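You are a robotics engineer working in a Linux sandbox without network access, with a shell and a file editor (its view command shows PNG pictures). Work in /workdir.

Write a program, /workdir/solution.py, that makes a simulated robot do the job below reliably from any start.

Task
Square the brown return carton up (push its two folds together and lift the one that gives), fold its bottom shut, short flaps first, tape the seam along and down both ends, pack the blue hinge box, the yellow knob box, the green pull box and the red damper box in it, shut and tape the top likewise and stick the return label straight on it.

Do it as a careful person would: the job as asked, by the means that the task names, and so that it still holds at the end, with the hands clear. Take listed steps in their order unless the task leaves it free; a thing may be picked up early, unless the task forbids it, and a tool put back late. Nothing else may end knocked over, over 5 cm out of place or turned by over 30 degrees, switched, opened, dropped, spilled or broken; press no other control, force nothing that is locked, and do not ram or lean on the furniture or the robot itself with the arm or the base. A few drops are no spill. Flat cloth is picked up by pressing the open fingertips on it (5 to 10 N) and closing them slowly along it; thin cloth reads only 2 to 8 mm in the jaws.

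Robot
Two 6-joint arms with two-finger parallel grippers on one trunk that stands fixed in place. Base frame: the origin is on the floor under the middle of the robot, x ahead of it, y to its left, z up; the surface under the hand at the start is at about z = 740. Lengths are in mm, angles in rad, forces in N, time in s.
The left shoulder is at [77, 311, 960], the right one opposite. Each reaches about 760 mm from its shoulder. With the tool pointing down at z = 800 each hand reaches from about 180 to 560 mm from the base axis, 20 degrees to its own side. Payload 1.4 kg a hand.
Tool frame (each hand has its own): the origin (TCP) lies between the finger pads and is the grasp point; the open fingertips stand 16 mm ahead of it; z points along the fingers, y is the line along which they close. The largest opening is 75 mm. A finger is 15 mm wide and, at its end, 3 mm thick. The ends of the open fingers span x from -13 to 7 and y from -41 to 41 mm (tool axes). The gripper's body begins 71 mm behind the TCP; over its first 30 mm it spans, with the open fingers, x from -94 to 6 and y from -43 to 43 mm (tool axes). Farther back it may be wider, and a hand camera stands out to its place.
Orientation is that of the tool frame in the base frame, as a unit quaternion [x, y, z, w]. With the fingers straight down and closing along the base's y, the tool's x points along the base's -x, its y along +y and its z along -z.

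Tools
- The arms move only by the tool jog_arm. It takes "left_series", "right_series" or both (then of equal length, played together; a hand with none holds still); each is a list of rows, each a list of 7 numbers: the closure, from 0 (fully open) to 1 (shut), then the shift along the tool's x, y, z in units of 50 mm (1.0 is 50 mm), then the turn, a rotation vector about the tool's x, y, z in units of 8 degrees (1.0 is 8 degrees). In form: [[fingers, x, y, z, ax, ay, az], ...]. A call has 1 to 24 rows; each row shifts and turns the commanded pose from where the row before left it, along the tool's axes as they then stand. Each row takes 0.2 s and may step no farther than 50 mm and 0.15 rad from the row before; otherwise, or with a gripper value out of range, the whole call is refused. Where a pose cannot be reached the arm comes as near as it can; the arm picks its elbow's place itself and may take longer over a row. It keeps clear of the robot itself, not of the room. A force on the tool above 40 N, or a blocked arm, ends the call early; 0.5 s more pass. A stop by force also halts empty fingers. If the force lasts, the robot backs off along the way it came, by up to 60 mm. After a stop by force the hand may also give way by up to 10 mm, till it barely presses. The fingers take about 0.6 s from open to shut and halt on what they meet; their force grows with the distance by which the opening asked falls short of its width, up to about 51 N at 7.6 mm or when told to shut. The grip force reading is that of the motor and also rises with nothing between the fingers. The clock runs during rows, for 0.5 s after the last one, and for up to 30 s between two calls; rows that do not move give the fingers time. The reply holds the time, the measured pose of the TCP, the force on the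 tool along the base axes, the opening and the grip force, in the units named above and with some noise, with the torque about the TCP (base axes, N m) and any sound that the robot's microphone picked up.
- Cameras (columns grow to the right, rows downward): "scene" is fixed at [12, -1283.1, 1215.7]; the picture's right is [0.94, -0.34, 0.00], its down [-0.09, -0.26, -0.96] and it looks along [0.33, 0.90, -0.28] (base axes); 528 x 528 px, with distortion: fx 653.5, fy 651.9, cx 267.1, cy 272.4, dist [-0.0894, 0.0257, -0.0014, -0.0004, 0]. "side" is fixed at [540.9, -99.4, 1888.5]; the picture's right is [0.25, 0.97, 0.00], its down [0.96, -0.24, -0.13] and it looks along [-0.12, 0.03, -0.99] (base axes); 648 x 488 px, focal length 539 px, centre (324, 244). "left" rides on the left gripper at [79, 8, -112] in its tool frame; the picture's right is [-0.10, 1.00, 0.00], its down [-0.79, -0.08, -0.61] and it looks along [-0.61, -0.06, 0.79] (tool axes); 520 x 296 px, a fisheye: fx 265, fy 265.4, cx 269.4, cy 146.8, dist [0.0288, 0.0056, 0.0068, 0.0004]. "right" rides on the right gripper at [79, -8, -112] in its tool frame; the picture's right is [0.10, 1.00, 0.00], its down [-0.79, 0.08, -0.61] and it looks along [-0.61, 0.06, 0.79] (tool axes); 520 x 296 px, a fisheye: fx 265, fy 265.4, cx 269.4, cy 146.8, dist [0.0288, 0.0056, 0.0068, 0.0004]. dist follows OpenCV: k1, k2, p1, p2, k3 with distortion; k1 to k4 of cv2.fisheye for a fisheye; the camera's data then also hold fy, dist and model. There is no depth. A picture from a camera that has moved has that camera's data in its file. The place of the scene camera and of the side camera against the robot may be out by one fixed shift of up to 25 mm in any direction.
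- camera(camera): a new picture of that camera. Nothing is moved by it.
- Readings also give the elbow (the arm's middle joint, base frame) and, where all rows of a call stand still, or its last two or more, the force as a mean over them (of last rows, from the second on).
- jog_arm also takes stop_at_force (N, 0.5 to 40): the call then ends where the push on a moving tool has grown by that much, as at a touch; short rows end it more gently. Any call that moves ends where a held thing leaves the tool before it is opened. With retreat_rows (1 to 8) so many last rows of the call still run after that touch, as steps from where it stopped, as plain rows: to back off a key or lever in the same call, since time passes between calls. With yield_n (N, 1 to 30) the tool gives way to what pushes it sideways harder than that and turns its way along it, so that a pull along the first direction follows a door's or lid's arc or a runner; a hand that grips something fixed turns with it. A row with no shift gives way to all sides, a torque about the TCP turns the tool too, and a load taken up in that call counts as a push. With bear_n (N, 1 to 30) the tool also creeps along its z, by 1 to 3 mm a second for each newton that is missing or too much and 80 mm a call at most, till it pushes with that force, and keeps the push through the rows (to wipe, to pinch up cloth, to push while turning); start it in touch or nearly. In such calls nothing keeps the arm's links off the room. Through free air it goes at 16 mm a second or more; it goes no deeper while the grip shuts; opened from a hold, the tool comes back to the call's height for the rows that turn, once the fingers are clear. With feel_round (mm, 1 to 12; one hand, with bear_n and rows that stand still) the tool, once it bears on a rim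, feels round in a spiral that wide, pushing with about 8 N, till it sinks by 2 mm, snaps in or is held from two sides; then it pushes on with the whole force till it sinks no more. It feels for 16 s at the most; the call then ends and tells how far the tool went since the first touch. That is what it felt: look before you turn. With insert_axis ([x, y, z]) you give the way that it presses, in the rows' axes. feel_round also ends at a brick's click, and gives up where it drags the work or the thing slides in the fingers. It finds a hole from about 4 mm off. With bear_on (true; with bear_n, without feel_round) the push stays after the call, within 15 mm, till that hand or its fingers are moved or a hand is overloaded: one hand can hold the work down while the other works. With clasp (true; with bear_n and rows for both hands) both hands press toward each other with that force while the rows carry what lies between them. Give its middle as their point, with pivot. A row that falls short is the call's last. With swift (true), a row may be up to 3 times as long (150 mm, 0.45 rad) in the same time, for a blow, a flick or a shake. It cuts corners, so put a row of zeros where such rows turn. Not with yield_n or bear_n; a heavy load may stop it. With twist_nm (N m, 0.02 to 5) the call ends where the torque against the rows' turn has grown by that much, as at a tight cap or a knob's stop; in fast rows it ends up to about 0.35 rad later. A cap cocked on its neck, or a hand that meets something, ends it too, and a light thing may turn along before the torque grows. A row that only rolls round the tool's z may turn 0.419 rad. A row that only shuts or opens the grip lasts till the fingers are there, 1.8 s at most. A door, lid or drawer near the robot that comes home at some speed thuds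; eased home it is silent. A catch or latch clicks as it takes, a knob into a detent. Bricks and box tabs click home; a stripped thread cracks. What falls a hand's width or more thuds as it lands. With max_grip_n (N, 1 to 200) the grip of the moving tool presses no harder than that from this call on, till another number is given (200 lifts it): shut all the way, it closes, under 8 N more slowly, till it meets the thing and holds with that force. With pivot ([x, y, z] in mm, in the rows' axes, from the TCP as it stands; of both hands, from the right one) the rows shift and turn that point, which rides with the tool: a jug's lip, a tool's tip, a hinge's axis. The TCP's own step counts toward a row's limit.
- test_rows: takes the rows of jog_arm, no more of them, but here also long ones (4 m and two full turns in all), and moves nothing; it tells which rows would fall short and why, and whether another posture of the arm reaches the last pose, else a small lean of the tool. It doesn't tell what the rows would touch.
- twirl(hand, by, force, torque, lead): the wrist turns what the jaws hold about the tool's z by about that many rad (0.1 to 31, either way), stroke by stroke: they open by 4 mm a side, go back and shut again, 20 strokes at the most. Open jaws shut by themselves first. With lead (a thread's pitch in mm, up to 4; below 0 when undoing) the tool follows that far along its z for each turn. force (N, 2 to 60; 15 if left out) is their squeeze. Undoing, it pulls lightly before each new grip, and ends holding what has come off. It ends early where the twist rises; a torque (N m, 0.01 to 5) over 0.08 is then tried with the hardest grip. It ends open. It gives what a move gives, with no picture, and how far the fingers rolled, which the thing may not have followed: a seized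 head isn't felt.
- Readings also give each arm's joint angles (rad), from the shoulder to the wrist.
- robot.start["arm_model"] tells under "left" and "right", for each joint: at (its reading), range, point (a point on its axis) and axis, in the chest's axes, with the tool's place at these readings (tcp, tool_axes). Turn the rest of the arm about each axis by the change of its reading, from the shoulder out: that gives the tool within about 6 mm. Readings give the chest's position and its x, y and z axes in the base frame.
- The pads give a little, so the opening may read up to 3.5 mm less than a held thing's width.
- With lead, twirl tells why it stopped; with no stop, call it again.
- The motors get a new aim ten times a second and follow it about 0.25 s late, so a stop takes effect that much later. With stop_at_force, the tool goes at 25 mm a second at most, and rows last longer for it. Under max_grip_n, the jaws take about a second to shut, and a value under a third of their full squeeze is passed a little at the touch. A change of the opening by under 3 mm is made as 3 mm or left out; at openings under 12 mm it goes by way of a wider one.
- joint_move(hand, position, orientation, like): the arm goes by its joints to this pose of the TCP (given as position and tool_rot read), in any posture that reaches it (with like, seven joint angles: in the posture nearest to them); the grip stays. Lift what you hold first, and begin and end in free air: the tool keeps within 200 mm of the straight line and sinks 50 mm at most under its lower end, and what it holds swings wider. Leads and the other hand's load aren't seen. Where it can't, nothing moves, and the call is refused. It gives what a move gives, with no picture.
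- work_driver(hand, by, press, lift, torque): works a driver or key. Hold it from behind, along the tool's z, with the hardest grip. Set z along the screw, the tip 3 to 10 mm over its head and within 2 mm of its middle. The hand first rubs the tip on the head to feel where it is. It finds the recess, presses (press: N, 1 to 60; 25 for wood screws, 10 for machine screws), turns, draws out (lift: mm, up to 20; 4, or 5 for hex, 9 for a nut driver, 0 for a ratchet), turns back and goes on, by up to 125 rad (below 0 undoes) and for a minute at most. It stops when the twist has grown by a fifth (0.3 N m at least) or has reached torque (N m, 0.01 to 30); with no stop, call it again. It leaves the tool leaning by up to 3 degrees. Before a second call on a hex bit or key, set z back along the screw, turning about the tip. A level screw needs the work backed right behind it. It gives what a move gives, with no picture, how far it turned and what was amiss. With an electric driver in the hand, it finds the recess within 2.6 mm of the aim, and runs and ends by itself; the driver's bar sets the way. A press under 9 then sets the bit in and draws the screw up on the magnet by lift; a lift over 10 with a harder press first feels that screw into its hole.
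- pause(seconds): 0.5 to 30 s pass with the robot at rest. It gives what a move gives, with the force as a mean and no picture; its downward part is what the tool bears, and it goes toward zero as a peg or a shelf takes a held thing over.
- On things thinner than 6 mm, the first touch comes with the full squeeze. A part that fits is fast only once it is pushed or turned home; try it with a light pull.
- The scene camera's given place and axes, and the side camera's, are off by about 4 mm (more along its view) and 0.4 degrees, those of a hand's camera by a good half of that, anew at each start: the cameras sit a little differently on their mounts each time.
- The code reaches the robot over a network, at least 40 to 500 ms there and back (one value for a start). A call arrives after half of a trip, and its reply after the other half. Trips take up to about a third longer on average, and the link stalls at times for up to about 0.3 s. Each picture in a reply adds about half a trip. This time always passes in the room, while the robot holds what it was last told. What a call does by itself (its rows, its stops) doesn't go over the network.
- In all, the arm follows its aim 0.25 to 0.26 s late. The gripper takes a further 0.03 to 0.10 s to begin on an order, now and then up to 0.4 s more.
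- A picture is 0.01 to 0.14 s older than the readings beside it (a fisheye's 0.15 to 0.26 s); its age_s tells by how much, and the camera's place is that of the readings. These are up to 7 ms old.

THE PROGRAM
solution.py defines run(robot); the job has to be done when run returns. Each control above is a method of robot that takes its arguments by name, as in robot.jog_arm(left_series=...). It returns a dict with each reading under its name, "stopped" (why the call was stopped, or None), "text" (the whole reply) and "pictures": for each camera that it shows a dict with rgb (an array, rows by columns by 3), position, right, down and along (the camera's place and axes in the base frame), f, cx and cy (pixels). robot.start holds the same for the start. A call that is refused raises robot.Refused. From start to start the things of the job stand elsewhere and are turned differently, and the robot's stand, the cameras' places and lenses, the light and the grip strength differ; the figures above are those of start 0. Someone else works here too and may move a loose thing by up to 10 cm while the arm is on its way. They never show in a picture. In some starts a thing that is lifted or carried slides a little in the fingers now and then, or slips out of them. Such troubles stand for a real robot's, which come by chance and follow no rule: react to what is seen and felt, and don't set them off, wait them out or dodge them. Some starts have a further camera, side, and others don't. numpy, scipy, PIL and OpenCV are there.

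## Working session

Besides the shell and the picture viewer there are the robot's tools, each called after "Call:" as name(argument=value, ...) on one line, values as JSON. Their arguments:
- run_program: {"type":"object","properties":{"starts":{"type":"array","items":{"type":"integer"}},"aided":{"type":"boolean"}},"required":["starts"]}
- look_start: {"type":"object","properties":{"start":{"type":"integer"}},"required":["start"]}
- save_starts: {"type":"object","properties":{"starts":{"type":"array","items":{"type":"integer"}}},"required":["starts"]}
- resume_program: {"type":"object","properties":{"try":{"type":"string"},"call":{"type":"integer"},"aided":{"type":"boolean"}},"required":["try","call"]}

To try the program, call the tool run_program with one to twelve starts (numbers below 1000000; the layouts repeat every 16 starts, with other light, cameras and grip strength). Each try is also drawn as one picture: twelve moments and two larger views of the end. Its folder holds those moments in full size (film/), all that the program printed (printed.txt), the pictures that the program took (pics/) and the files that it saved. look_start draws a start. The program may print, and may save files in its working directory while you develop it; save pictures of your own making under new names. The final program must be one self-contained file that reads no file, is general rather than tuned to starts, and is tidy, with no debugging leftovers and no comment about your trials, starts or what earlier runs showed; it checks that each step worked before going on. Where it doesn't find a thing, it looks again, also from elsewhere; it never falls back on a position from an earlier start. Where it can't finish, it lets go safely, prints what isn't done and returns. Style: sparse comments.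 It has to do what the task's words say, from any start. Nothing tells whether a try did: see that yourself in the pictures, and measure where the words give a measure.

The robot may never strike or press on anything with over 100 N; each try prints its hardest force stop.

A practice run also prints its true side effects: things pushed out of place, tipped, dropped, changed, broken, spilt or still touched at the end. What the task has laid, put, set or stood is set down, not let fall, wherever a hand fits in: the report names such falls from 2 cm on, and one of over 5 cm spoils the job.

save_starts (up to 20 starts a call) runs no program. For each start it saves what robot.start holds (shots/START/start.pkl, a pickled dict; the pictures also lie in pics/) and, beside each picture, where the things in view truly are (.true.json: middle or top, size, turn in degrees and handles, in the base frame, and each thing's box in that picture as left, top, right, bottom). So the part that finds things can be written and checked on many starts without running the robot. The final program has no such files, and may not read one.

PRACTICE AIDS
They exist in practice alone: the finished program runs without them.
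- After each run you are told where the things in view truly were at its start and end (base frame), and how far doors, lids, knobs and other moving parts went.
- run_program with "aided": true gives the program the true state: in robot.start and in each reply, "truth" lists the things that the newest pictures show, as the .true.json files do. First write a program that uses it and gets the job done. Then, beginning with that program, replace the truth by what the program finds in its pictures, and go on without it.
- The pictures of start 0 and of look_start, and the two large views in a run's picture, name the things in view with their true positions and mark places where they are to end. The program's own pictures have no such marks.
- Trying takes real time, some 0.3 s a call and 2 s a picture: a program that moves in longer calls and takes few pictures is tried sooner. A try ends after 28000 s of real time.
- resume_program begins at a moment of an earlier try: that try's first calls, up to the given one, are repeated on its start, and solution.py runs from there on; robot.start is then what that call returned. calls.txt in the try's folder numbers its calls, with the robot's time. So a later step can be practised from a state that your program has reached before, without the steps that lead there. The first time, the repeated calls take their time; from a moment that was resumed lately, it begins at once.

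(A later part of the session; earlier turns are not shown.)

```bash
cd /workdir && cat src/g_eyes.py
```

```text
class Eyes(Rig):
    """Finds the things and keeps track of them."""

    doubted = NONE

    def rest(self, *arms):
        for arm in arms:
            aim = Aim(vec(270, 460 * arm.sign, 980), down(35 * arm.sign, 15))
            if norm(arm.pose.p - aim.point) > 30:
                self.travel(arm, aim)

    def look(self, arm):
        self.wait(.5)
        return View(arm, self.other(arm), self.call('camera', camera=arm.name)['pictures'][arm.name])

    def outlooks(self, arm, target, near, far, closure, steep=0):
        """Some comfortable aims from which the camera sees target, looking down at least so steeply."""
        aims = (arm.gaze(target, way, down(heading(target - arm.base) + yaw, lean, side))
                for way, yaw, lean, side in self.random.uniform((near, -75, -25, -35), (far, 75, 55, 35), (400, 4)))
        aims = (aim for aim in aims if -aim.R[2] @ unit(aim.at - arm.lens) > sin(steep))
        aims = (aim for aim in aims if self.ease(arm, [aim], closure, partner=None) > 20 and self.freedom(arm, aim) > 0)
        return list(islice(aims, 12))

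    def tour(self, arm, aims, closure):
        views = []
        while aims:
            self.travel(arm, aims.pop(np.argmin([norm(arm.joints(aim) - arm.q) for aim in aims])), closure)
            views.append(self.look(arm))
        return views

    def sweep(self, arm, rounds):
        """Views of the arm's side of the table, from postures that differ as much as they can."""
        aims, postures = [], [arm.q]
        for x, y in [*product((330, 520, 720), (-40, 250, 520))] * rounds:
            options = self.outlooks(arm, vec(x, y * arm.sign, TABLE + 30), 280, 480, 1)
            if options:
                aims.append(max(options, key=lambda aim: norm(arm.joints(aim) - postures, axis=1).min()))
                postures.append(arm.joints(aims[-1]))
        views = self.tour(arm, aims, 1)
        self.rest(arm)
        return views

    def circle(self, arm, target, count, near=260, far=380, steep=0):
        """Views of target from directions that differ as much as they can."""
        options = self.outlooks(arm, target, near, far, 0, steep)
        ways, picked = np.array([aim.R @ unit(aim.at - arm.lens) for aim in options]), []
        for _ in options[:count]:
            picked.append(cdist(ways, np.vstack([ways[picked], ways.mean(0)])).min(1).argmax())
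        return self.tour(arm, [options[i] for i in picked], 0)

    def each(self, arms, gather):
        views = []
        for arm in arms:
            if len(arms) > 1:
                self.rest(self.other(arm))
            views += gather(arm)
        return views

    def inside_table(self, points):
        return -distance(points * (1, 1, 0), self.table.block((-340, -600, -2000), (340, 600, 2000)))

    def blocks(self, *skip):
        return [block for name, blocks in self.room.items() if name not in ('table', 'robot', *skip) for block in blocks]

    def enter(self, name, spot):
        self.places[name] = spot
        if name in BOXES:
            corners = [(-BOXES[name] / 2, BOXES[name] / 2)]
        else:
            corners = {'carton': [((-112, -128, 0), (262, 128, 12))], 'feeder': [((-60, -84, 0), (60, 58, 77))],
                       'gun': [((-153, -29, -29), (-15, -5, 20)), ((-18, -46, -29), (92, 63, 29)),
                               ((92, -62, -29), (153, 0, 29))]}[name]
        self.room[name] = [spot.block(*pair) for pair in corners]

    def showing(self, views, name, middle):
        """The best views of the thing's middle, with what stands in front of it masked."""
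        def shows(view):
            foot = view.eye.p * (1, 1, 0) + middle * Z
            view.hide([b for b in self.blocks(name, 'unseen', 'work') if distance(foot, b) < norm(foot - middle) - 30])
            return view.sees(middle)

        views = sorted(views, key=lambda view: norm(view.eye.p - middle) ** 2 / max((view.eye.p - middle)[2], 1))
        return list(islice(filter(shows, views), 12)) or views

    def refine(self, views, name, starts, rise=1, side=1):
        """The thing's place near one of the starts, and how well it fits; side -1 is for the upturned gun."""
        look = LOOKS[name] if side > 0 else UPTURNED

        def spot(x, lift=1):
            return Place(vec(x[0], x[1], TABLE + look.z + lift * x[3]), turn(Z, x[2]) * (1, side, 1))

        def best(starts):
            return fit(views, lambda x: spot(x)(look.plates), [(*start, 0) for start in starts], (15, 15, 10, rise), look.contrast)

        views = self.showing(views, name, vec(*starts[0][:2], TABLE + 20))
        x, quality = best(starts)
        if name == 'carton' and self.slots(views, spot(x), 110) > self.slots(views, spot(x), 40) + .1:
            x, quality = best([(*spot(x)(150, 0, 0)[:2], x[2] + 180)])
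        return spot(x, rise > 1), quality

    @staticmethod
    def slots(views, flat, x):
        """How dark a line runs there between the flaps; only this tells the flat carton from itself turned about."""
        points = flat(np.stack(np.meshgrid(x + np.r_[-24, -14:15:2, 24], np.r_[-115:-55:10, 65:125:10], 9), -1)[:, :, 0])
        depths = [0]
        for view in views:
            tone, seen = view.sample(view.tone, view.project(points))
            light = tone[seen.all(1), :, 0]
            depths += list(light[:, [0, -1]].min(1) - light.min(1))
        return np.percentile(depths, 70)

    def search(self, views, name, rise=1, odds=lambda points: 1, side=1):
        """Tries the likeliest places on the table's map, and more of them while none fits well."""
        look, found = LOOKS[name] if side > 0 else UPTURNED, []
        for view in views:
            view.hide(self.blocks(name, 'unseen', 'work') + self.room['robot'][:1])
        overhang = 150 if name == 'gun' else 20
        chart = mosaic(views, look.level, look.likeness) * (self.inside_table(GRID) > -overhang) * odds(GRID)
        for starts, score in islice(spotted(chart, look.stamp * (1, side, 1), look.yaws), 10):
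            spot, quality = self.refine(views, name, starts[:look.tries], rise, side)
            found.append((spot, quality * odds(spot.p) * (self.inside_table(spot.p) > 8 - overhang / 7), score))
            if len(found) > 2 and max(f[1] for f in found) > .45:
                break
        return max(found, key=lambda f: f[1] * f[2] ** .5)[:2]

    def judge(self, views, name, stray):
        """The thing's place, given that it has hardly strayed farther than that. A gun may lie upside down."""
        def odds(points):
            return 1 / (1 + (norm((points - old.p)[..., :2], axis=-1) / stray) ** 4)

        whiten(views)
        old = self.places[name]
        found = [self.search(views, name, odds=odds), self.refine(views, name, [(*old.p[:2], old.yaw)])]
        if name == 'gun' and max(quality for _, quality in found) < .5:
            spot, quality = self.search(views, name, odds=odds, side=-1)
            found.append((spot, 1.3 * quality))  # its side plate hides part of the outline
        return max(found, key=lambda option: option[1])

    def find(self, name, *arms):
        """Looks at the thing from near by, and from farther round if it does not show."""
        look = LOOKS[name]
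        middle = self.places[name]((look.plates.min((0, 1)) + look.plates.max((0, 1))) / 2)
        for stray, gather in ((220, lambda arm: self.circle(arm, middle, 4 // len(arms))),
                              (300, lambda arm: self.circle(arm, middle, 5, 380, 480)), (900, lambda arm: self.sweep(arm, 1))):
            self.views = self.each(arms, gather)
            spot, quality = self.judge(self.views, name, stray)
            self.report(name, self.views, spot, quality)
            if quality > .4:
                self.enter(name, spot)
                return spot
        raise Trouble(f'the {name} is not to be seen')

    def check_stayed(self, name, *arms):
        """Checks in the hands' present pictures that the thing lies where it was found, unless that was found twice."""
        old, views = self.places[name], [self.look(arm) for arm in arms]
        spot, quality = self.refine(views, name, [(*old.p[:2], old.yaw)])
        self.report(name + ' hover', views, spot, quality)
        if quality > .4 and norm(spot.p - old.p) < 10:
            return spot
        if norm(old.p - self.doubted) > 6:
            self.doubted = old.p
            raise Miss(f'the {name} has moved')
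        return old

    def handle(self, arm, name, work):
        """Does the work, and begins it anew whenever the thing is missed or slips away."""
        for _ in range(6):
            try:
                return work()
            except Miss as miss:
                self.note('MISS', miss)
                if name not in self.room:
                    old = self.places[name]
                    self.enter(name, Place(vec(*arm.pose(arm.centre)[:2], old.p[2]), old.R))
                arm.hold()
                self.grip(arm, 0)
                lifted = arm.aim.push(NONE).by(max(TABLE + 110 - arm.aim.point[2], 0) * Z)
                self.go(arm, choose([arm.tipped(lifted, a) for a in (0, 10, 20)], arm.reach, 18, -np.inf, 'to draw back'), step=20)
        raise Trouble(f'the {name} cannot be kept in the hand')

    def find_card(self, points):
        """The instruction card is the plane that most of the high points lie in."""
        points = points[(points[:, 2] > TABLE + 85) & (self.inside_table(points) > -60)]
        for width in (60, 25, 12, 8):
            middle = np.median(points, 0)
            normal = np.linalg.eigh(np.cov(points.T))[1][:, 0]
            points = points[np.abs((points - middle) @ normal) < width]
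        card = Place(middle, frame(normal * np.sign(normal[0]), Z))
        low, high = np.percentile(card.local(points), (.5, 99.5), axis=0)
        self.room['card'] = [card.block((low[0] - 130, low[1] - 40, -3), (high[0] + 25, high[1] + 40, 150))]

    def survey(self):
        """Calibrates the arms and finds everything on the table."""
        floor = place(0, 0, TABLE)
        self.room = {'robot': self.room['robot'], 'table': self.room['table'],
                     'unseen': [floor.block((160, -900, 0), (1200, 900, 110)), floor.block((560, -900, 0), (1200, 900, 320))]}
        self.rest(self.right, self.left)
        views = self.sweep(self.left, 2) + self.sweep(self.right, 2)
        self.take_stock(views)
        self.dump("survey", views)

    def take_stock(self, views):
        points = calibrate(self.arms, views)
        whiten(views)
        wood = mosaic(views, 0, like(NONE, (30, 150, 150)))
        x, y, yaw = next(spotted(wood, plate((-340, -600, 0), 680 * X, 1200 * Y)[None], range(-15, 16)))[0][0]
        self.table, self.places, self.qualities = place(x, y, 0, yaw), {}, []
        low = np.mean([TABLE + LOOKS[name].z - self.search(views, name, 6)[0].p[2] for name in ('gun', 'carton')])
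        self.level(views, place(0, 0, low))
        self.find_card(points + low * Z)
        for name in LOOKS:
            spot, quality = self.search(views, name, 3)
            self.qualities.append(quality)
            if quality < .35:
                raise Trouble(f'the {name} is not to be seen')
            self.enter(name, spot)
        feet = np.array([spot.p - LOOKS[name].z * Z for name, spot in self.places.items()])
        middle = feet.mean(0)
        slope = np.linalg.lstsq(np.vstack([(feet - middle)[:, :2], 100 * np.eye(2)]), np.r_[(feet - middle)[:, 2], 0, 0], rcond=None)[0]
        R = spin(vec(-slope[1], slope[0], 0))
        self.level(views, Place(vec(*middle[:2], TABLE) - R @ middle, R))
        for name, spot in self.places.items():
            self.enter(name, self.refine(views, name, [(*spot.p[:2], spot.yaw)])[0])
        del self.room['unseen']

    def level(self, views, change):
        for view in views:
            view.eye = Place(change(view.eye.p), change.R @ view.eye.R)
        for arm in self.arms:
            arm.tune(np.r_[arm.faults[:16], rotvec(change.R @ arm.seat.R)[:2], change(arm.seat.p) - arm.base])
            arm.aim, arm.aim_q = Aim(*arm.pose), arm.q

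    def carton_lies(self, lying, length, shear=0):
        self.carton = lying
        x, y = (length + FLAP) / 2, HALF_L + HALF_W * abs(sin(shear))
        self.room['carton'] = [lying.block((-x, -y, 0), (x, y, 2 * HALF_W * cos(shear)))]

    def carton_stands(self, spot, height, flaps):
        self.carton = spot
        self.room['carton'] = [spot.block((-HALF_W, -HALF_L, 0), (HALF_W, HALF_L, height + flaps))]

    def fit_shell(self, views, stance):
        """The squared carton's x, y, yaw, shear and flap angles, and how well they fit."""
        old, (height, lying, shorts, longs, shears) = self.carton, stance
        views = self.showing(views, 'carton', old(0, 0, 80 if lying else height - 40))

        def best(starts):
            return fit(views, lambda x: shell(x, height, lying), starts, (30, 30, 9, 4, 8, 8, 8, 8), ON_WOOD, creases=.6)

        for yaws in ((0,), (0, -18, 18, -36, 36)):
            x = best([(*old(x, y, 0)[:2], old.yaw + yaw, shear, *(longs[0], shorts[0]) * 2)
                      for x, y, yaw, shear in product(range(-100, 101, 50), range(-100, 101, 50), yaws, shears)])[0]
            x, quality = best([(*x[:4], *angles) for angles in product(longs, shorts, repeat=2)])
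            if quality > .58:
                break
        return x, quality

    def find_carton(self, *stances):
        """Looks at the squared carton from both sides and takes the stance that fits best."""
        middle = self.carton(0, 0, 80 if stances[0].lying else stances[0].height - 40)
        for count, near, steep, enough in ((3, 370, 40, .52), (4, 400, 30, .48), (5, 320, 20, .44)):
            self.views = self.each(self.arms, lambda arm: self.circle(arm, middle, count, near, near + 110, steep))
            x, quality, stance = max(((*self.fit_shell(self.views, s), s) for s in stances), key=lambda found: found[1])
            self.report_shell(self.views, x, quality, *stance[:4])
            if quality > enough:
                break
        else:
            raise Trouble('the carton is not to be seen')
        self.stance, self.shear, self.longs, self.shorts = stance, x[3], x[4::2], x[5::2]
        if stance.lying:
            self.carton_lies(place(x[0], x[1], TABLE, x[2]), stance.height, x[3])
        else:
            self.carton_stands(place(x[0], x[1], TABLE, x[2]), stance.height, FLAP * cos(x[4:].min()) + 4)

    def rim(self, height):
        return Place(self.carton(0, 0, height), self.carton.R)

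    def tape_shown(self, height):
        """The share of the seam and of either end on which the last views show tape."""
        top, shares = self.rim(height + CARD), []
        for normal, start, end in ((Z, -105 * Y, 105 * Y), *[(s * Y, vec(0, s * HALF_L, -10), vec(0, s * HALF_L, -36)) for s in (-1, 1)]):
            points = top(np.linspace(start, end, 20)[:, None] + np.outer((-58, -8, 8, 58), X))
            shown, covered = np.zeros((2, len(points)), bool)
            for view in self.views:
                tone, seen = view.sample(view.tone, view.project(points))
                orange, seen = tone @ (0, 1, 1), seen.all(1) & (unit(view.eye.p - points[:, 0]) @ top.R @ normal > .25)
                shown |= seen
                covered |= seen & (orange[:, 1:3].min(1) - orange[:, ::3].mean(1) > .14)
            shares.append((covered | ~shown).mean())
        self.note('tape', I(100 * vec(*shares)))
        return min(shares)

    def box_inside(self, name, view):
        """Whether the box's colour shows in the carton; the brightest spots there count as white."""
        tone, seen = view.sample(view.tone, view.project(self.carton(np.stack(np.mgrid[-68:69, -104:105, 50:51], -1)[:, :, 0])))
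        tone = tone[seen]
        area = LOOKS[name].likeness(tone - tone[tone[:, 0] >= np.percentile(tone[:, 0], 96)].mean(0)).sum()
        self.note('inside', name, round(area))
        return area > 230

    def box_slide(self, name, held, view):
        """How far the box has slid lengthwise from held, its place in the hand, as its white face shows."""
        size, hand, view.free = BOXES[name], view.arm.pose, np.ones_like(view.free)
        face = plate(size * (-.44, -.44, .5), .88 * size * X, .88 * size * Y)[None]
        x, quality = fit([view], lambda x: hand(held(Place(vec(x[0], x[3], x[1]), turn(Y, x[2]))(face))),
                         [(x, 0, 0, 0) for x in np.linspace(-.5, .5, 7) * size[0]], (12, 8, 12, 2), -LOOKS[name].contrast / 2)
        self.report_slide(name, held, view, x, quality)
        return x[0] if quality > .35 else 0

    def find_label(self, views, spot, droop=0):
        """The label's place near spot, or None."""
        def label(x):
            return Place(vec(x[0], x[1], x[3]), turn(Z, x[2]) @ turn(X, -x[4]) @ turn(Y, x[5]))

        for view in views:
            view.hide([])
        starts = [(*spot.p[:2], spot.yaw + yaw, spot.p[2], droop, 0) for yaw in (0, -15, 15)]
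        spread = 20, 20, 9, *((6, 6, 3) if droop else (1.5, .5, .5))
        x, quality = fit(views, lambda x: label(x)(LABEL_WHITE), starts, spread, vec(2, -1, -2))
        self.report_label(views, x, quality)
        return label(x) if quality > .4 else None
```

```bash
cd /workdir && for s in 101 103 104 105 107 108 109 110 111 112; do ./lg 133_start$s short2 long2 'astride l|near r|carton|AGAIN|rolled' | head -10| cut -c1-150; done
```

```text
== 133_start101
911 astride l [494 -11 844] miss [-2 -1 -1] [1 1 0] F [2 0 1] o 26
912 carton [511 -76 792] yaw -83 tilt 90 | bb 90 fb 90 lb 90 lt 84 lw 89 rb 90 rt 94 rw 89
931 near r [421 -77 848] miss [-5 -1 0] [-1 1 0] F [0 0 7] o 0
932 carton [515 -76 792] yaw -82 tilt 90 | bb 90 bt 90 fb 90 lb 90 lt 90 lw 89 rb 90 rt 94 rw 89
937 carton [512 -72 792] yaw -81 tilt 90 | bb 90 bt 90 fb 90 ft 69 lb 90 lt 90 lw 89 rb 90 rt 94 rw 89
939 rolled l [473 2 878] miss [0 -4 6] [0 -1 -1] F [0 0 0] o 22
940 carton [512 -72 792] yaw -81 tilt 90 | bb 90 bt 90 fb 90 ft 33 lb 90 lt 90 lw 89 rb 90 rt 94 rw 89
944 carton [512 -72 792] yaw -81 tilt 90 | bb 90 bt 90 fb 90 ft 90 lb 90 lt 90 lw 89 rb 90 rt 94 rw 89
948 carton [512 -72 792] yaw -81 tilt 90 | bb 90 bt 53 fb 90 ft 52 lb 90 lt 88 lw 89 rb 90 rt 94 rw 89
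== 133_start103
993 astride l [494 -18 844] miss [0 2 0] [0 0 0] F [2 0 1] o 26
994 carton [508 -81 792] yaw -85 tilt 90 | bb 90 bt 1 fb 90 lb 90 lt 85 lw 89 rb 90 rt 93 rw 89
1013 near r [419 -80 849] miss [-3 0 -1] [-1 0 0] F [1 0 6] o 0
1014 carton [519 -78 792] yaw -82 tilt 90 | bb 90 bt 90 fb 90 lb 90 lt 90 lw 89 rb 90 rt 93 rw 89
1019 carton [513 -69 792] yaw -81 tilt 90 | bb 90 bt 90 fb 90 ft 69 lb 90 lt 90 lw 89 rb 90 rt 93 rw 89
1021 rolled l [476 -4 878] miss [-2 -2 6] [0 -1 -1] F [0 1 0] o 23
1022 carton [513 -69 792] yaw -81 tilt 90 | bb 90 bt 90 fb 90 ft 34 lb 90 lt 90 lw 89 rb 90 rt 93 rw 89
1026 carton [513 -69 792] yaw -81 tilt 90 | bb 90 bt 90 fb 90 ft 90 lb 90 lt 90 lw 89 rb 90 rt 93 rw 89
1030 carton [513 -69 792] yaw -81 tilt 90 | bb 90 bt 53 fb 90 ft 52 lb 90 lt 88 lw 89 rb 90 rt 93 rw 89
== 133_start104
1119 astride l [497 -15 845] miss [-5 0 -2] [0 1 -1] F [1 0 0] o 26
1120 carton [511 -81 792] yaw -84 tilt 90 | bb 90 fb 90 ft -1 lb 90 lt 82 lw 91 rb 90 rt 94 rw 91
1139 near r [419 -68 860] miss [-4 -12 -12] [-2 2 -1] F [4 3 8] o 0
1140 carton [511 -81 792] yaw -84 tilt 90 | bb 90 bt 31 fb 90 lb 90 lt 86 lw 90 rb 90 rt 94 rw 90
1145 carton [485 -108 799] yaw -87 tilt 92 | bb 90 bt 58 fb 90 ft 15 lb 90 lt 88 lw 90 rb 90 rt 94 rw 90
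1147 rolled l [473 -6 897] miss [-1 1 -13] [2 -1 0] F [-2 1 1] o 23
1148 carton [482 -113 792] yaw -86 tilt 90 | bb 90 bt 62 fb 90 ft 2 lb 90 lt 88 lw 90 rb 90 rt 94 rw 90
1152 carton [463 -105 792] yaw -76 tilt 90 | bb 90 bt 64 fb 90 ft 10 lb 90 lt 88 lw 90 rb 90 rt 93 rw 90
1156 carton [458 -106 792] yaw -74 tilt 90 | bb 90 bt 32 fb 90 ft 3 lb 90 lt 86 lw 91 rb 90 rt 93 rw 91
== 133_start105
954 astride l [492 10 844] miss [0 -1 0] [1 1 0] F [0 0 1] o 26
955 carton [510 -56 792] yaw -84 tilt 90 | bb 90 fb 90 lb 90 lt 86 lw 90 rb 90 rt 94 rw 90
974 near r [420 -56 849] miss [-4 -1 -1] [-1 1 0] F [1 0 7] o 0
975 carton [515 -55 792] yaw -82 tilt 90 | bb 90 bt 90 fb 90 ft 1 lb 90 lt 90 lw 90 rb 90 rt 94 rw 90
980 carton [511 -49 792] yaw -80 tilt 90 | bb 90 bt 90 fb 90 ft 69 lb 90 lt 90 lw 90 rb 90 rt 94 rw 90
982 rolled l [474 27 878] miss [-2 -8 6] [0 -1 -2] F [1 0 0] o 23
983 carton [511 -49 792] yaw -80 tilt 90 | bb 90 bt 90 fb 90 ft 34 lb 90 lt 90 lw 90 rb 90 rt 94 rw 90
987 carton [511 -49 792] yaw -80 tilt 90 | bb 90 bt 90 fb 90 ft 90 lb 90 lt 90 lw 90 rb 90 rt 94 rw 90
991 carton [511 -49 792] yaw -80 tilt 90 | bb 90 bt 53 fb 90 ft 52 lb 90 lt 87 lw 90 rb 90 rt 94 rw 90
== 133_start107
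937 astride l [494 -15 845] miss [0 0 -1] [0 0 0] F [0 0 1] o 26
938 carton [512 -80 792] yaw -84 tilt 90 | bb 90 fb 90 lb 90 lt 84 lw 90 rb 90 rt 94 rw 90
957 near r [420 -80 849] miss [-3 0 -1] [-1 1 0] F [0 0 7] o 0
958 carton [519 -78 792] yaw -83 tilt 90 | bb 90 bt 90 fb 90 lb 90 lt 90 lw 90 rb 90 rt 94 rw 90
963 carton [513 -72 792] yaw -81 tilt 90 | bb 90 bt 90 fb 90 ft 68 lb 90 lt 90 lw 90 rb 90 rt 94 rw 90
965 rolled l [472 -2 881] miss [1 -3 4] [0 -1 -1] F [0 0 -1] o 23
966 carton [513 -72 792] yaw -81 tilt 90 | bb 90 bt 90 fb 90 ft 33 lb 90 lt 90 lw 90 rb 90 rt 94 rw 90
970 carton [513 -72 792] yaw -81 tilt 90 | bb 90 bt 90 fb 90 ft 90 lb 90 lt 90 lw 90 rb 90 rt 94 rw 90
974 carton [513 -72 792] yaw -81 tilt 90 | bb 90 bt 52 fb 90 ft 53 lb 90 lt 87 lw 90 rb 90 rt 94 rw 90
== 133_start108
990 astride l [495 -14 844] miss [0 0 -1] [0 0 0] F [2 0 2] o 26
991 carton [510 -81 792] yaw -85 tilt 90 | bb 90 fb 90 lb 90 lt 86 lw 90 rb 90 rt 94 rw 90
1010 near r [417 -78 849] miss [-1 1 -1] [0 0 0] F [-1 0 7] o 0
1011 carton [517 -80 792] yaw -84 tilt 90 | bb 90 bt 90 fb 90 ft 2 lb 90 lt 90 lw 90 rb 90 rt 94 rw 90
1016 carton [510 -70 792] yaw -82 tilt 90 | bb 90 bt 90 fb 90 ft 69 lb 90 lt 90 lw 90 rb 90 rt 94 rw 90
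1018 rolled l [475 4 879] miss [1 -8 6] [0 -2 -2] F [0 0 -2] o 23
1019 carton [510 -70 792] yaw -82 tilt 90 | bb 90 bt 90 fb 90 ft 34 lb 90 lt 90 lw 90 rb 90 rt 94 rw 90
1023 carton [510 -70 792] yaw -82 tilt 90 | bb 90 bt 90 fb 90 ft 90 lb 90 lt 90 lw 90 rb 90 rt 94 rw 90
1027 carton [510 -70 792] yaw -82 tilt 90 | bb 90 bt 52 fb 90 ft 53 lb 90 lt 88 lw 90 rb 90 rt 94 rw 90
== 133_start109
935 astride l [495 -11 845] miss [-2 -1 -1] [0 1 0] F [2 1 1] o 26
936 carton [510 -79 792] yaw -84 tilt 90 | bb 90 fb 90 lb 90 lt 82 lw 92 rb 90 rt 94 rw 92
955 near r [415 -72 849] miss [0 -4 -1] [0 1 0] F [0 3 5] o 0
956 carton [513 -78 792] yaw -84 tilt 90 | bb 90 bt 90 fb 90 ft 1 lb 90 lt 90 lw 90 rb 90 rt 94 rw 92
961 carton [509 -72 792] yaw -82 tilt 90 | bb 90 bt 90 fb 90 ft 68 lb 90 lt 90 lw 90 rb 90 rt 94 rw 90
963 rolled l [471 2 880] miss [2 -3 4] [0 -1 -1] F [0 0 -1] o 22
964 carton [509 -72 792] yaw -82 tilt 90 | bb 90 bt 90 fb 90 ft 33 lb 90 lt 90 lw 90 rb 90 rt 94 rw 90
968 carton [509 -72 792] yaw -82 tilt 90 | bb 90 bt 90 fb 90 ft 90 lb 90 lt 90 lw 90 rb 90 rt 94 rw 90
972 carton [509 -72 792] yaw -82 tilt 90 | bb 90 bt 52 fb 90 ft 53 lb 90 lt 88 lw 90 rb 90 rt 94 rw 90
== 133_start110
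1003 astride l [494 -13 845] miss [0 -1 -2] [0 0 0] F [2 1 1] o 26
1004 carton [509 -79 792] yaw -85 tilt 90 | bb 90 fb 90 lb 90 lt 83 lw 89 rb 90 rt 94 rw 89
1023 near r [415 -76 850] miss [1 -2 -2] [-1 1 0] F [0 1 7] o 0
1024 carton [512 -78 792] yaw -85 tilt 90 | bb 90 bt 90 fb 90 lb 90 lt 90 lw 89 rb 90 rt 94 rw 89
1029 carton [510 -75 792] yaw -84 tilt 90 | bb 90 bt 90 fb 90 ft 68 lb 90 lt 90 lw 89 rb 90 rt 94 rw 89
1031 rolled l [473 -1 883] miss [2 -2 1] [0 0 -1] F [1 0 -1] o 23
1032 carton [510 -75 792] yaw -84 tilt 90 | bb 90 bt 90 fb 90 ft 34 lb 90 lt 90 lw 89 rb 90 rt 94 rw 89
1036 carton [510 -75 792] yaw -84 tilt 90 | bb 90 bt 90 fb 90 ft 90 lb 90 lt 90 lw 89 rb 90 rt 94 rw 89
1040 carton [510 -75 792] yaw -84 tilt 90 | bb 90 bt 53 fb 90 ft 52 lb 90 lt 88 lw 89 rb 90 rt 94 rw 89
== 133_start111
1024 astride l [490 -13 847] miss [0 -1 -4] [0 0 0] F [0 2 2] o 26
1025 carton [508 -76 792] yaw -83 tilt 90 | bb 90 bt 1 fb 90 lb 90 lt 81 lw 90 rb 90 rt 94 rw 90
1044 near r [415 -78 849] miss [-2 -1 -1] [0 0 0] F [2 1 7] o 0
1045 carton [516 -75 792] yaw -80 tilt 90 | bb 90 bt 90 fb 90 ft 2 lb 90 lt 90 lw 90 rb 90 rt 94 rw 90
1050 carton [508 -66 792] yaw -80 tilt 90 | bb 90 bt 90 fb 90 ft 68 lb 90 lt 90 lw 90 rb 90 rt 94 rw 90
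1052 rolled l [467 2 882] miss [3 -5 3] [0 -2 -1] F [0 0 -1] o 23
1053 carton [508 -66 792] yaw -80 tilt 90 | bb 90 bt 90 fb 90 ft 33 lb 90 lt 90 lw 90 rb 90 rt 94 rw 90
1057 carton [508 -66 792] yaw -80 tilt 90 | bb 90 bt 90 fb 90 ft 90 lb 90 lt 90 lw 90 rb 90 rt 94 rw 90
1061 carton [508 -66 792] yaw -80 tilt 90 | bb 90 bt 53 fb 90 ft 52 lb 90 lt 87 lw 90 rb 90 rt 94 rw 90
== 133_start112
1031 astride l [491 -12 844] miss [0 0 0] [0 0 0] F [1 0 1] o 26
1032 carton [511 -77 792] yaw -83 tilt 90 | bb 90 fb 90 lb 90 lt 85 lw 91 rb 90 rt 94 rw 91
1051 near r [423 -68 859] miss [-7 -11 -11] [-2 2 0] F [4 4 8] o 0
1052 carton [512 -77 792] yaw -83 tilt 90 | bb 90 bt 31 fb 90 ft 1 lb 90 lt 86 lw 91 rb 90 rt 94 rw 91
1057 carton [480 -107 800] yaw -87 tilt 93 | bb 90 bt 58 fb 90 ft 14 lb 90 lt 88 lw 91 rb 90 rt 94 rw 91
1059 rolled l [468 -2 895] miss [4 -1 -11] [2 -2 0] F [-1 1 2] o 22
1060 carton [477 -112 792] yaw -87 tilt 90 | bb 90 bt 62 fb 90 ft 4 lb 90 lt 88 lw 91 rb 90 rt 94 rw 91
1064 carton [456 -99 792] yaw -76 tilt 90 | bb 90 bt 65 fb 90 ft 7 lb 90 lt 88 lw 91 rb 90 rt 94 rw 91
1068 carton [451 -102 792] yaw -72 tilt 90 | bb 90 bt 35 fb 90 lb 90 lt 86 lw 91 rb 90 rt 94 rw 91
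```

```bash
cd /workdir && ./lg 133_start102 red short2; cat rangepics.py; ls runs/133_start102 runs/133_start102/film; ls runs/133_start102/pics | tail -5
```

```text
== 133_start102
922 off [-9.6 121.1 1.7]
930 shifted l [421 24 825] miss [2 4 -3] [1 0 1] F [-4 9 1] o 0
930 shifted r [442 -196 825] miss [1 -2 -3] [-1 0 -1] F [0 -7 3] o 0
951 shell [434 -83 6 -1 2 0 -1 0] err [1 1 0 1 2 2 0 0] q82
951 off [0.8 1.7 0.9]
956 short l [428 -27 834] miss [0 -6 0] [-1 0 0] F [-1 2 5] o 0
956 short r [440 -168 789] miss [2 5 0] [1 0 0] F [-2 4 4] o 0
957 carton [509 -79 792] yaw -84 tilt 90 | bb 90 bt -1 fb 90 lb 90 lt 101 lw 92 rb 90 rt 154 rw 92
961 carton [509 -80 792] yaw -84 tilt 90 | bb 90 bt -1 fb 90 lb 90 lt 60 lw 92 rb 90 rt 94 rw 92
981 shell [434 -85 6 -2 2 64 -1 98] err [1 0 0 0 2 4 0 5] q82
import sys,glob,cv2,numpy as np,re
run=sys.argv[1]; s=sys.argv[2]; a=int(sys.argv[3]); b=int(sys.argv[4]); cols=int(sys.argv[5]); sc=float(sys.argv[6])
d=glob.glob(f'runs/{run}_start{s}')[0]
num=lambda f:int(re.match(r'\d+',f.split('/')[-1]).group())
fs=[f for f in sorted(glob.glob(d+'/pics/*.png'),key=num) if a<=num(f)<=b]
ims=[]
for f in fs:
    im=cv2.imread(f); im=cv2.resize(im,(int(520*sc),int(296*sc)),interpolation=cv2.INTER_AREA)
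    cv2.putText(im,f.split('/')[-1][:-4],(3,15),0,.5,(0,255,0),2); ims.append(im)
while len(ims)%cols: ims.append(ims[0]*0)
cv2.imwrite('v/a.png',np.vstack([np.hstack(ims[i:i+cols]) for i in range(0,len(ims),cols)])); print(len(fs))
runs/133_start102:
calls.txt
ck_blue.pkl
ck_cleared.pkl
ck_green.pkl
ck_long.pkl
ck_open.pkl
ck_parked.pkl
ck_red.pkl
ck_short.pkl
ck_short2.pkl
ck_square.pkl
ck_stood.pkl
ck_survey.pkl
ck_taped.pkl
ck_tipped.pkl
ck_yellow.pkl
film
film.png
log.txt
pics
printed.txt
shot_0203_scene.pkl
shot_0263_scene.pkl
shot_0267_scene.pkl
shot_0297_scene.pkl
shot_0317_scene.pkl
shot_0322_scene.pkl
shot_0325_scene.pkl
shot_0329_scene.pkl
shot_0333_scene.pkl
shot_0385_scene.pkl
shot_0394_scene.pkl
shot_0442_scene.pkl
shot_0457_scene.pkl
shot_0728_scene.pkl
shot_0732_scene.pkl
shot_0784_scene.pkl
shot_0788_scene.pkl
shot_0840_scene.pkl
shot_0844_scene.pkl
shot_0898_scene.pkl
shot_0902_scene.pkl
shot_0957_scene.pkl
shot_0961_scene.pkl
shot_0991_scene.pkl
shot_1011_scene.pkl
shot_1016_scene.pkl
shot_1019_scene.pkl
shot_1023_scene.pkl
shot_1027_scene.pkl
shot_1085_scene.pkl
shot_1105_scene.pkl
shot_1110_scene.pkl
shot_1113_scene.pkl
shot_1117_scene.pkl
shot_1121_scene.pkl
shot_1179_scene.pkl
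shot_1199_scene.pkl
shot_1204_scene.pkl
shot_1207_scene.pkl
shot_1211_scene.pkl
shot_1215_scene.pkl
shot_1273_scene.pkl
shot_1293_scene.pkl
shot_1298_scene.pkl
shot_1301_scene.pkl
shot_1305_scene.pkl
shot_1309_scene.pkl
solution.py
views_0112_survey.pkl
views_0125_gun.pkl
views_0128_gun_hover.pkl
views_0156_carton.pkl
views_0176_carton.pkl
views_0182_carton_hover.pkl
views_0226_lying.pkl
views_0256_rim.pkl
views_0287_rim.pkl
views_0353_rim.pkl
views_0366_gun.pkl
views_0370_gun_hover.pkl
views_0488_rim.pkl
views_0502_yellow.pkl
views_0514_green.pkl
views_0526_red.pkl
views_0529_red_hover.pkl
views_0551_red.pkl
views_0563_blue.pkl
views_0580_blue.pkl
views_0597_blue.pkl
views_0600_blue_hover.pkl
views_0621_blue.pkl
views_0641_rim.pkl
views_0667_lying.pkl
views_0696_rim.pkl
views_0710_blue.pkl
views_0713_blue_hover.pkl
views_0723_slide_blue.pkl
views_0751_rim.pkl
views_0765_yellow.pkl
views_0768_yellow_hover.pkl
views_0777_slide_yellow.pkl
views_0807_rim.pkl
views_0821_green.pkl
views_0824_green_hover.pkl
views_0833_slide_green.pkl
views_0863_rim.pkl
views_0877_red.pkl
views_0880_red_hover.pkl
views_0890_slide_red.pkl
views_0921_rim.pkl
views_0951_rim.pkl
views_0981_rim.pkl
views_1047_rim.pkl
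views_1076_rim.pkl
views_1141_rim.pkl
views_1170_rim.pkl
views_1235_rim.pkl
views_1264_rim.pkl
views_1329_rim.pkl

runs/133_start102/film:
00_0s.png
01_199s.png
02_588s.png
03_840s.png
04_1347s.png
05_1518s.png
06_1661s.png
07_1796s.png
08_1933s.png
09_2051s.png
10_2079s.png
11_2132s.png
992_left.png
995_left.json
995_left.png
999_right.json
999_right.png
```

```bash
cd /workdir && cat src/c_rig.py; sed -n 1,107p src/e_things.py
```

```text
class Rig:
    """Moves the arms in true coordinates, round what is known of the room."""

    def __init__(self, robot):
        self.robot = robot
        self.arms = self.left, self.right = Arm('left', robot.start), Arm('right', robot.start)
        self.random = np.random.default_rng(0)
        chest = place(*robot.start['chest position'])
        self.room = {'robot': [chest.block((-150, -440, -190), (160, 440, -102)),
                               chest.block((-85, -40, -100), (-5, 40, 700))],
                     'table': [chest.block((160, -900, -400), (1200, 900, TABLE - chest.p[2]))]}

    def other(self, arm):
        return self.right if arm is self.left else self.left

    def call(self, control, **args):
        try:
            reply = getattr(self.robot, control)(**args)
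        except self.robot.Refused as refusal:
            raise Trouble(f'{control} was refused: {refusal}')
        if 'left_position' in reply:
            for arm in self.arms:
                arm.read(reply)
        return reply

    def wait(self, seconds):
        self.call('pause', seconds=seconds)

    def resync(self, arm):
        """After a stop the motors' aim is not known; this sets it to where the arm is."""
        for goal in [Place(arm.told.p + up * vec(.5, 0, 1), arm.told.R) for up in (0, 25, 60)]:
            with suppress(Trouble):
                if arm.adrift:
                    self.call('joint_move', hand=arm.name, position=goal.p.tolist(),
                              orientation=Rotation.from_matrix(goal.R).as_quat().tolist())
                    arm.sent, arm.adrift = goal, False

    @staticmethod
    def add_row(series, goal):
        """Adds a row toward the goal to each arm's series; tells whether it gets there."""
        steps = {arm: np.r_[arm.sent.local(to.p) / 50, deg(rotvec(arm.sent.R.T @ to.R)) / 8] for arm, to in goal.items()}
        n = int(max(max(norm(step[:3]) / .98, norm(step[3:]) / 1.06) for step in steps.values())) + 1
        for arm, step in steps.items():
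            series[arm].append(arm.row(step / n))
        return n == 1

    def play(self, paths, **options):
        """Runs one list of aims for each arm in step with each other."""
        goals = [{arm: arm.command(path[min(i, len(path) - 1)]) for arm, path in paths.items()}
                 for i in range(max(map(len, paths.values())))]
        before = {arm: arm.sent for arm in self.arms}
        while goals:
            series, owed = {arm: [] for arm in goals[0]}, [goals]
            while goals and len(owed) < 24:
                goals = goals[self.add_row(series, goals[0]):]
                owed.append(goals)
            eased = {arm: arm.eased() for arm in series}
            if any(eased[arm] is not arm.sent for arm in series):
                self.add_row(series, eased)
            reply = self.call('jog_arm', **{arm.name + '_series': rows for arm, rows in series.items()}, **options)
            for arm in self.arms:
                if reply['stopped'] or any(k.startswith(arm.name) and 'out of reach' in k for k in reply):
                    arm.sent, arm.adrift = arm.sent if arm.weight and not reply['stopped'] else arm.told, True
            if reply['stopped']:
                let_go = re.search(r'row (\d+) \((\w+) hand\): the held thing left', reply['stopped'])
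                if let_go and not getattr(self, let_go[2]).laden:
                    for arm in self.arms:
                        self.resync(arm)
                    goals = [{**before, **goal} for goal in owed[int(let_go[1]) - 1]]
                    continue
                for arm in self.arms:
                    arm.rebase()
                raise (Miss if let_go else Trouble)(reply['stopped'])

    def move(self, paths, step=40, swing=7.5, **options):
        """Straight lines through the aims; several arms reach their aims together."""
        rows = {arm: [] for arm in paths}
        for i in range(max(map(len, paths.values()))):
            legs = {arm: between((rows[arm] or [arm.aim])[-1], path[min(i, len(path) - 1)], step, swing)
                    for arm, path in paths.items()}
            n = max(map(len, legs.values()))
            for arm, leg in legs.items():
                rows[arm] += between((rows[arm] or [arm.aim])[-1], leg[-1], step, swing, n)
        self.play(rows, **options)

    def go(self, arm, *aims, **options):
        self.move({arm: aims}, **options)

    def grip(self, arm, closure, force=200):
        arm.closure = closure
        self.play({arm: [arm.aim]}, max_grip_n=force)

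    def miss(self, arm):
        return arm.aim.point - arm.pose(arm.aim.at)

    def settle(self, *arms):
        """Takes up the joints' slack in free air."""
        for _ in range(2):
            off = [arm for arm in arms if norm(self.miss(arm)) > 1.2]
            for arm in off:
                e = arm.aim_q - arm.q
                more = np.where(e * arm.play > 0, arm.play + e / BACKLASH, np.sign(e) * .8)
                arm.play = np.clip(np.where(np.abs(e) < rad(.08), arm.play, more), -4, 4)
            if off:
                self.play({arm: [arm.aim] for arm in off})

    def follow(self, paths, free=False, gain=.6, most=12):
        """Aim by aim, with a pull that grows against the miss; if free, only across the aim's force."""
        for i in range(max(map(len, paths.values()))):
            aims = {arm: path[min(i, len(path) - 1)] for arm, path in paths.items()}
            across = {arm: np.linalg.svd([aim.force])[2][1:] if free and aim.force.any() else np.eye(3)
                      for arm, aim in aims.items()}
            pull = {arm: axes.T @ axes @ arm.pull for arm, axes in across.items()}
            self.play({arm: [aim.push(aim.force + pull[arm], aim.torque)] for arm, aim in aims.items()})
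            for arm, axes in across.items():
                give = axes @ arm.compliance(arm.aim.point) @ axes.T + .3 * np.eye(len(axes))
                force = pull[arm] + gain * axes.T @ np.linalg.solve(give, axes @ self.miss(arm))
                arm.pull = force * min(1, most / (norm(force) + 1e-9))

    def gaps(self, arm, q, closure=None, skip=(), partner=None):
        """Room left between each ball of the arm and each obstacle; partner lists the other arm's aims."""
        centres, radii = arm.body(q, closure)
        gaps = [distance(centres, block) for name, blocks in self.room.items() if name not in skip for block in blocks]
        shoulder = norm(centres - arm.base, axis=-1) - 65
        shoulder[..., :2] = 1000
        gaps.append(shoulder)
        other = self.other(arm)
        for posture in [other.q] if partner is None else map(other.joints, partner):
            balls, size = other.body(posture)
            gaps.append((cdist(centres.reshape(-1, 3), balls) - size).min(1).reshape(centres.shape[:-1]))
        return np.stack(gaps, -1) - radii[:, None]

    def ease(self, arm, aims, closure=None, skip=(), partner=(), tips=True):
        """Above 0 where all aims are in reach and clear; larger is more comfortable."""
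        q = np.array([arm.joints(aim) for aim in aims])
        leeway = arm.leeway(q).min()
        if leeway < 0:
            return leeway - 100
        gaps = self.gaps(arm, q, closure, skip, partner)
        return min(2 * leeway, (gaps if tips else np.delete(gaps, FINGER_ENDS, 1)).min())

    def freedom(self, arm, *aims):
        """Above 0 where the elbow is bent enough to be steady, and the robot lets the hand come so near itself."""
        q = np.array([arm.joints(aim) for aim in aims]) - arm.offset
        centres, radii = arm.body(q, 0)
        gaps = np.minimum(distance(centres, self.room['robot'][0]) - 28, norm(centres - arm.base, axis=-1) - 77) - radii
        return min(deg(q[:, 2]).min() - 44, gaps[:, HAND].min())

    def route(self, arm, goal, skip):
        ends = np.array([arm.q, goal])
        for margin, count in ((22, 0), (22, 120), (8, 300)):
            need = self.gaps(arm, ends, skip=skip).min(0)
            need = np.minimum(need, np.r_[[margin] * (need.shape[1] - 1), margin + 25]) - 3

            def clear(q):
                return (self.gaps(arm, q, skip=skip) > need).all((-1, -2))

            nodes = [arm.joints(Aim(*arm.chain(q)[:2]).back(back).by(up * Z))
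                     for q in ends for back, up in product((0, 50, 110), (0, 60, 140))]
            spread = self.random.choice([.1, .25, .5], (count, 1)) * vec(1, .7, .7, 1.2, 1.2, 1)
            mixed = ends[0] + np.clip(self.random.uniform(-.4, 1.4, (count, 1)), 0, 1) * (goal - ends[0])
            nodes = np.vstack([nodes, mixed + spread * self.random.normal(size=(count, 6))])
            nodes = np.vstack([ends, nodes[(arm.leeway(nodes) > 2) & clear(nodes)]])
            path = shortest(nodes, vec(2, 2, 1.5, 1, 1, .7) / .07, clear)
            if path is not None:
                return path
        raise Trouble(f'the {arm.name} arm finds no free way')

    def travel(self, arm, aim, closure=None, skip=(), pace=1., tries=3):
        """Through free air to aim, by whatever way is clear."""
        if arm.reach(aim) < -2:
            raise Trouble(f'a place is out of the {arm.name} arm\'s reach')
        if arm.adrift:
            arm.rebase()
            self.resync(arm)
        arm.closure, arm.pull = arm.closure if closure is None else closure, NONE
        path, rows = self.route(arm, arm.joints(aim), skip), []
        for a, b in zip(path, path[1:]):
            c = arm.chain(np.linspace(a, b, 21))
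            rate = max(norm(np.diff(c.p, axis=0), axis=1).max() / 46,
                       norm(np.diff(c.R, axis=0), axis=(1, 2)).max() / .195, np.abs(b - a).max() / 5)
            c = arm.chain(np.linspace(a, b, int(20 * rate / pace) + 2))
            rows += [Aim(p, R) for p, R in zip(c.p, c.R)][0 if rows else 1:]
        try:
            self.play({arm: rows[:-1] + [aim]})
            if arm.adrift:
                raise Trouble(f'the {arm.name} arm falls short')
        except Trouble as trouble:
            if isinstance(trouble, Miss) or tries == 1 or norm(arm.force) > 15:
                raise
            self.travel(arm, aim, closure, skip, pace / 2, tries - 1)




# ---------------------------------------------------------------- the things

CARD, FLAP, WALL = 3.5, 76, 101
HALF_W, HALF_L, LEGS, BASE = 78.5, 113.5, FLAP + WALL, WALL + CARD
BOXES = {'green': vec(125, 40, 30), 'blue': vec(100, 55, 38), 'red': vec(70, 45, 28), 'yellow': vec(75, 50, 38)}
FAR, LEFT, NEAR, RIGHT = 0, 90, 180, 270
ROLLER, ROLLER_RADIUS, GUN_WEIGHT, GUN_HEIGHT = vec(141, -50, 0), 12, 5.2, TABLE + 29
GUN_BALLS = vec(*[(x, -17, 0, 22) for x in (-135, -105, -75, -45, -20)], (37, 9, 0, 56), (95, -20, -3, 27),
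                (118, -30, 0, 26), (141, -50, -14, 17), (141, -50, 14, 17))


def like(tone, weights):
    return lambda t: np.exp(-(t - tone) ** 2 @ vec(*weights))


def hue(u, v):
    def likeness(t):
        strength = np.clip(4 * (t[..., 1:] @ (u, v) - 1.5 * np.abs(t[..., 1:] @ (v, -u)) - .08), 0, 1)
        return strength * np.clip(2 * t[..., 0] + 3.2, 0, 1) ** 2
    return likeness


def disc(centre, radius, thickness=0):
    half = vec(radius * cos(15), radius * sin(15), thickness / 2)
    strip = solid(-half, half)[[0, 2, 3, 5] if thickness else [2]]
    return np.vstack([place(*centre, yaw)(strip) for yaw in range(0, 180, 30)])


def border(size, width):
    return np.array([plate(s * size / 2, -s * size[i] * np.eye(3)[i], -s * width * np.eye(3)[1 - i])
                     for i, s in product((0, 1), (-1, 1))])


# A thing's shape in its own frame, that frame's height, and how it shows on a map and at its edges.
Look = namedtuple('Look', 'plates z stamp level likeness contrast yaws tries')


def box_look(size, u, v):
    u, v = unit(vec(u, v))
    return Look(solid(-size / 2, size / 2), size[2] / 2, border(size, 4), size[2], hue(u, v), vec(0, u, v) * 5,
                range(0, 180, 15), 12)


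FLAT = np.vstack([solid((-111, -123, 4), (35, 123, 9.5)), solid((45, -126.5, 8), (261, 126.5, 12)),
                  solid((-111, -126.5, 0), (110, 126.5, 3.5)), solid((110, -123, 2), (261, 123, 7))])
RED_PARTS = np.vstack([solid((-150, -26.7, -14), (-24, -8.4, 15.4)), disc((37, 9.2, 24), 37)])
LABEL_WHITE = plate((-38, -57, 0), 76 * X, 95.6 * Y)[None]
BROWN, ON_WOOD = like((-.32, .11, .2), (15, 150, 80)), vec(-2, 3, 3)
LOOKS = {'gun': Look(RED_PARTS, 29, RED_PARTS, 50, hue(.97, -.24), vec(0, 3, -3), range(0, 360, 5), 3),
         'carton': Look(FLAT, 0, FLAT[:12], 8, BROWN, ON_WOOD, range(0, 360, 3), 10),
         'feeder': Look(solid((-57.4, -49.2, 0), (59.4, 56.8, 73)), 0, border(vec(124, 124, 0), 18), 70,
                        lambda t: np.clip(-2 * t[..., 0] - 1.2, 0, 1) * (t[..., 1] < .05), vec(-1.5, -1, -1),
                        range(-130, -45, 10), 9),
         'green': box_look(BOXES['green'], -1, .5), 'blue': box_look(BOXES['blue'], -.67, -.75),
         'red': box_look(BOXES['red'], 1, -.25), 'yellow': box_look(BOXES['yellow'], .03, 1.1)}
UPTURNED = LOOKS['gun']._replace(plates=np.vstack([solid((-150, -26.7, -24), (-72, -8.4, 6)), disc((37, 9, -5), 54, 48)]),
                                 level=35, contrast=vec(0, 4, 0), tries=5)


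def flap(rim, side, angle):
    """The frame on a flap's hinge: x is its outward normal, z runs to its edge."""
    R = rim.R @ turn(Z, side)
    return Place(rim.p + R @ (vec(HALF_L - CARD, 0, -CARD) if side % 180 else vec(HALF_W - CARD, 0, 0)),
                 R @ turn(Y, -angle))


# How the opened carton may be found: the height to its upper hinges, likely angles of the flaps there, likely shears.
Stance = namedtuple('Stance', 'height lying shorts longs shears', defaults=(False, (0,), (0,), (0,)))
SHUT = False, (90,), (90,)
SPRUNG = Stance(LEGS, True, shears=(0, -20, -38, -54, -68, -80))


def shell(x, height, lying):
    """The squared carton's plates; x holds x, y, yaw, its shear and the angles of its upper flaps."""
    plates = [plate((-HALF_W, -HALF_L, 0), 2 * HALF_W * X, 2 * HALF_L * Y)] if height == BASE else []
    for side, angle in zip((FAR, LEFT, NEAR, RIGHT), x[4:]):
        out, half = (HALF_L, HALF_W) if side % 180 else (HALF_W, HALF_L)
        plates.append(place(0, 0, 0, side)(plate((out, -half, 0), 2 * half * Y, height * Z)))
        plates.append(flap(place(0, 0, height), side, angle)(plate((CARD, 4 - half, 0), 2 * (half - 4) * Y, FLAP * Z)))
    plates = np.array(plates) @ vec([cos(x[3]), sin(x[3]), 0], Y, Z)
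    if lying:
        plates = plates @ turn(Y, 90) + vec((height + FLAP) / 2, 0, HALF_W * cos(x[3]))
    return place(x[0], x[1], TABLE, x[2])(plates)


class GunGrip:
    """A grip on the handle of the lying gun, with the camera toward its nose or its tail."""

    def __init__(self, along, lean, to_nose):
        self.tool = Place(vec(along, -17, -7), down(180 * to_nose, lean))
        self.roller = self.tool.local(ROLLER)
        self.load = GUN_WEIGHT, self.tool.local(vec(-6, -10, 0)), np.c_[self.tool.local(GUN_BALLS[:, :3]), GUN_BALLS[:, 3]]

    def on(self, gun):
        return Aim(gun(self.tool.p), gun.R @ self.tool.R)

    def rolling(self, top, y, z, steep, facing=0, force=0):
        """The roller at y, z over the seam; it presses down, or to the right as facing grows."""
        R = top.R @ turn(Z, -90) @ turn(Y, steep) @ turn(X, 90) @ self.tool.R
        return Aim(top(0, y, z), R, self.roller, top.R @ vec(0, -sin(facing), -cos(facing)) * force)


TAPING = GunGrip(-56, 4, True)
```

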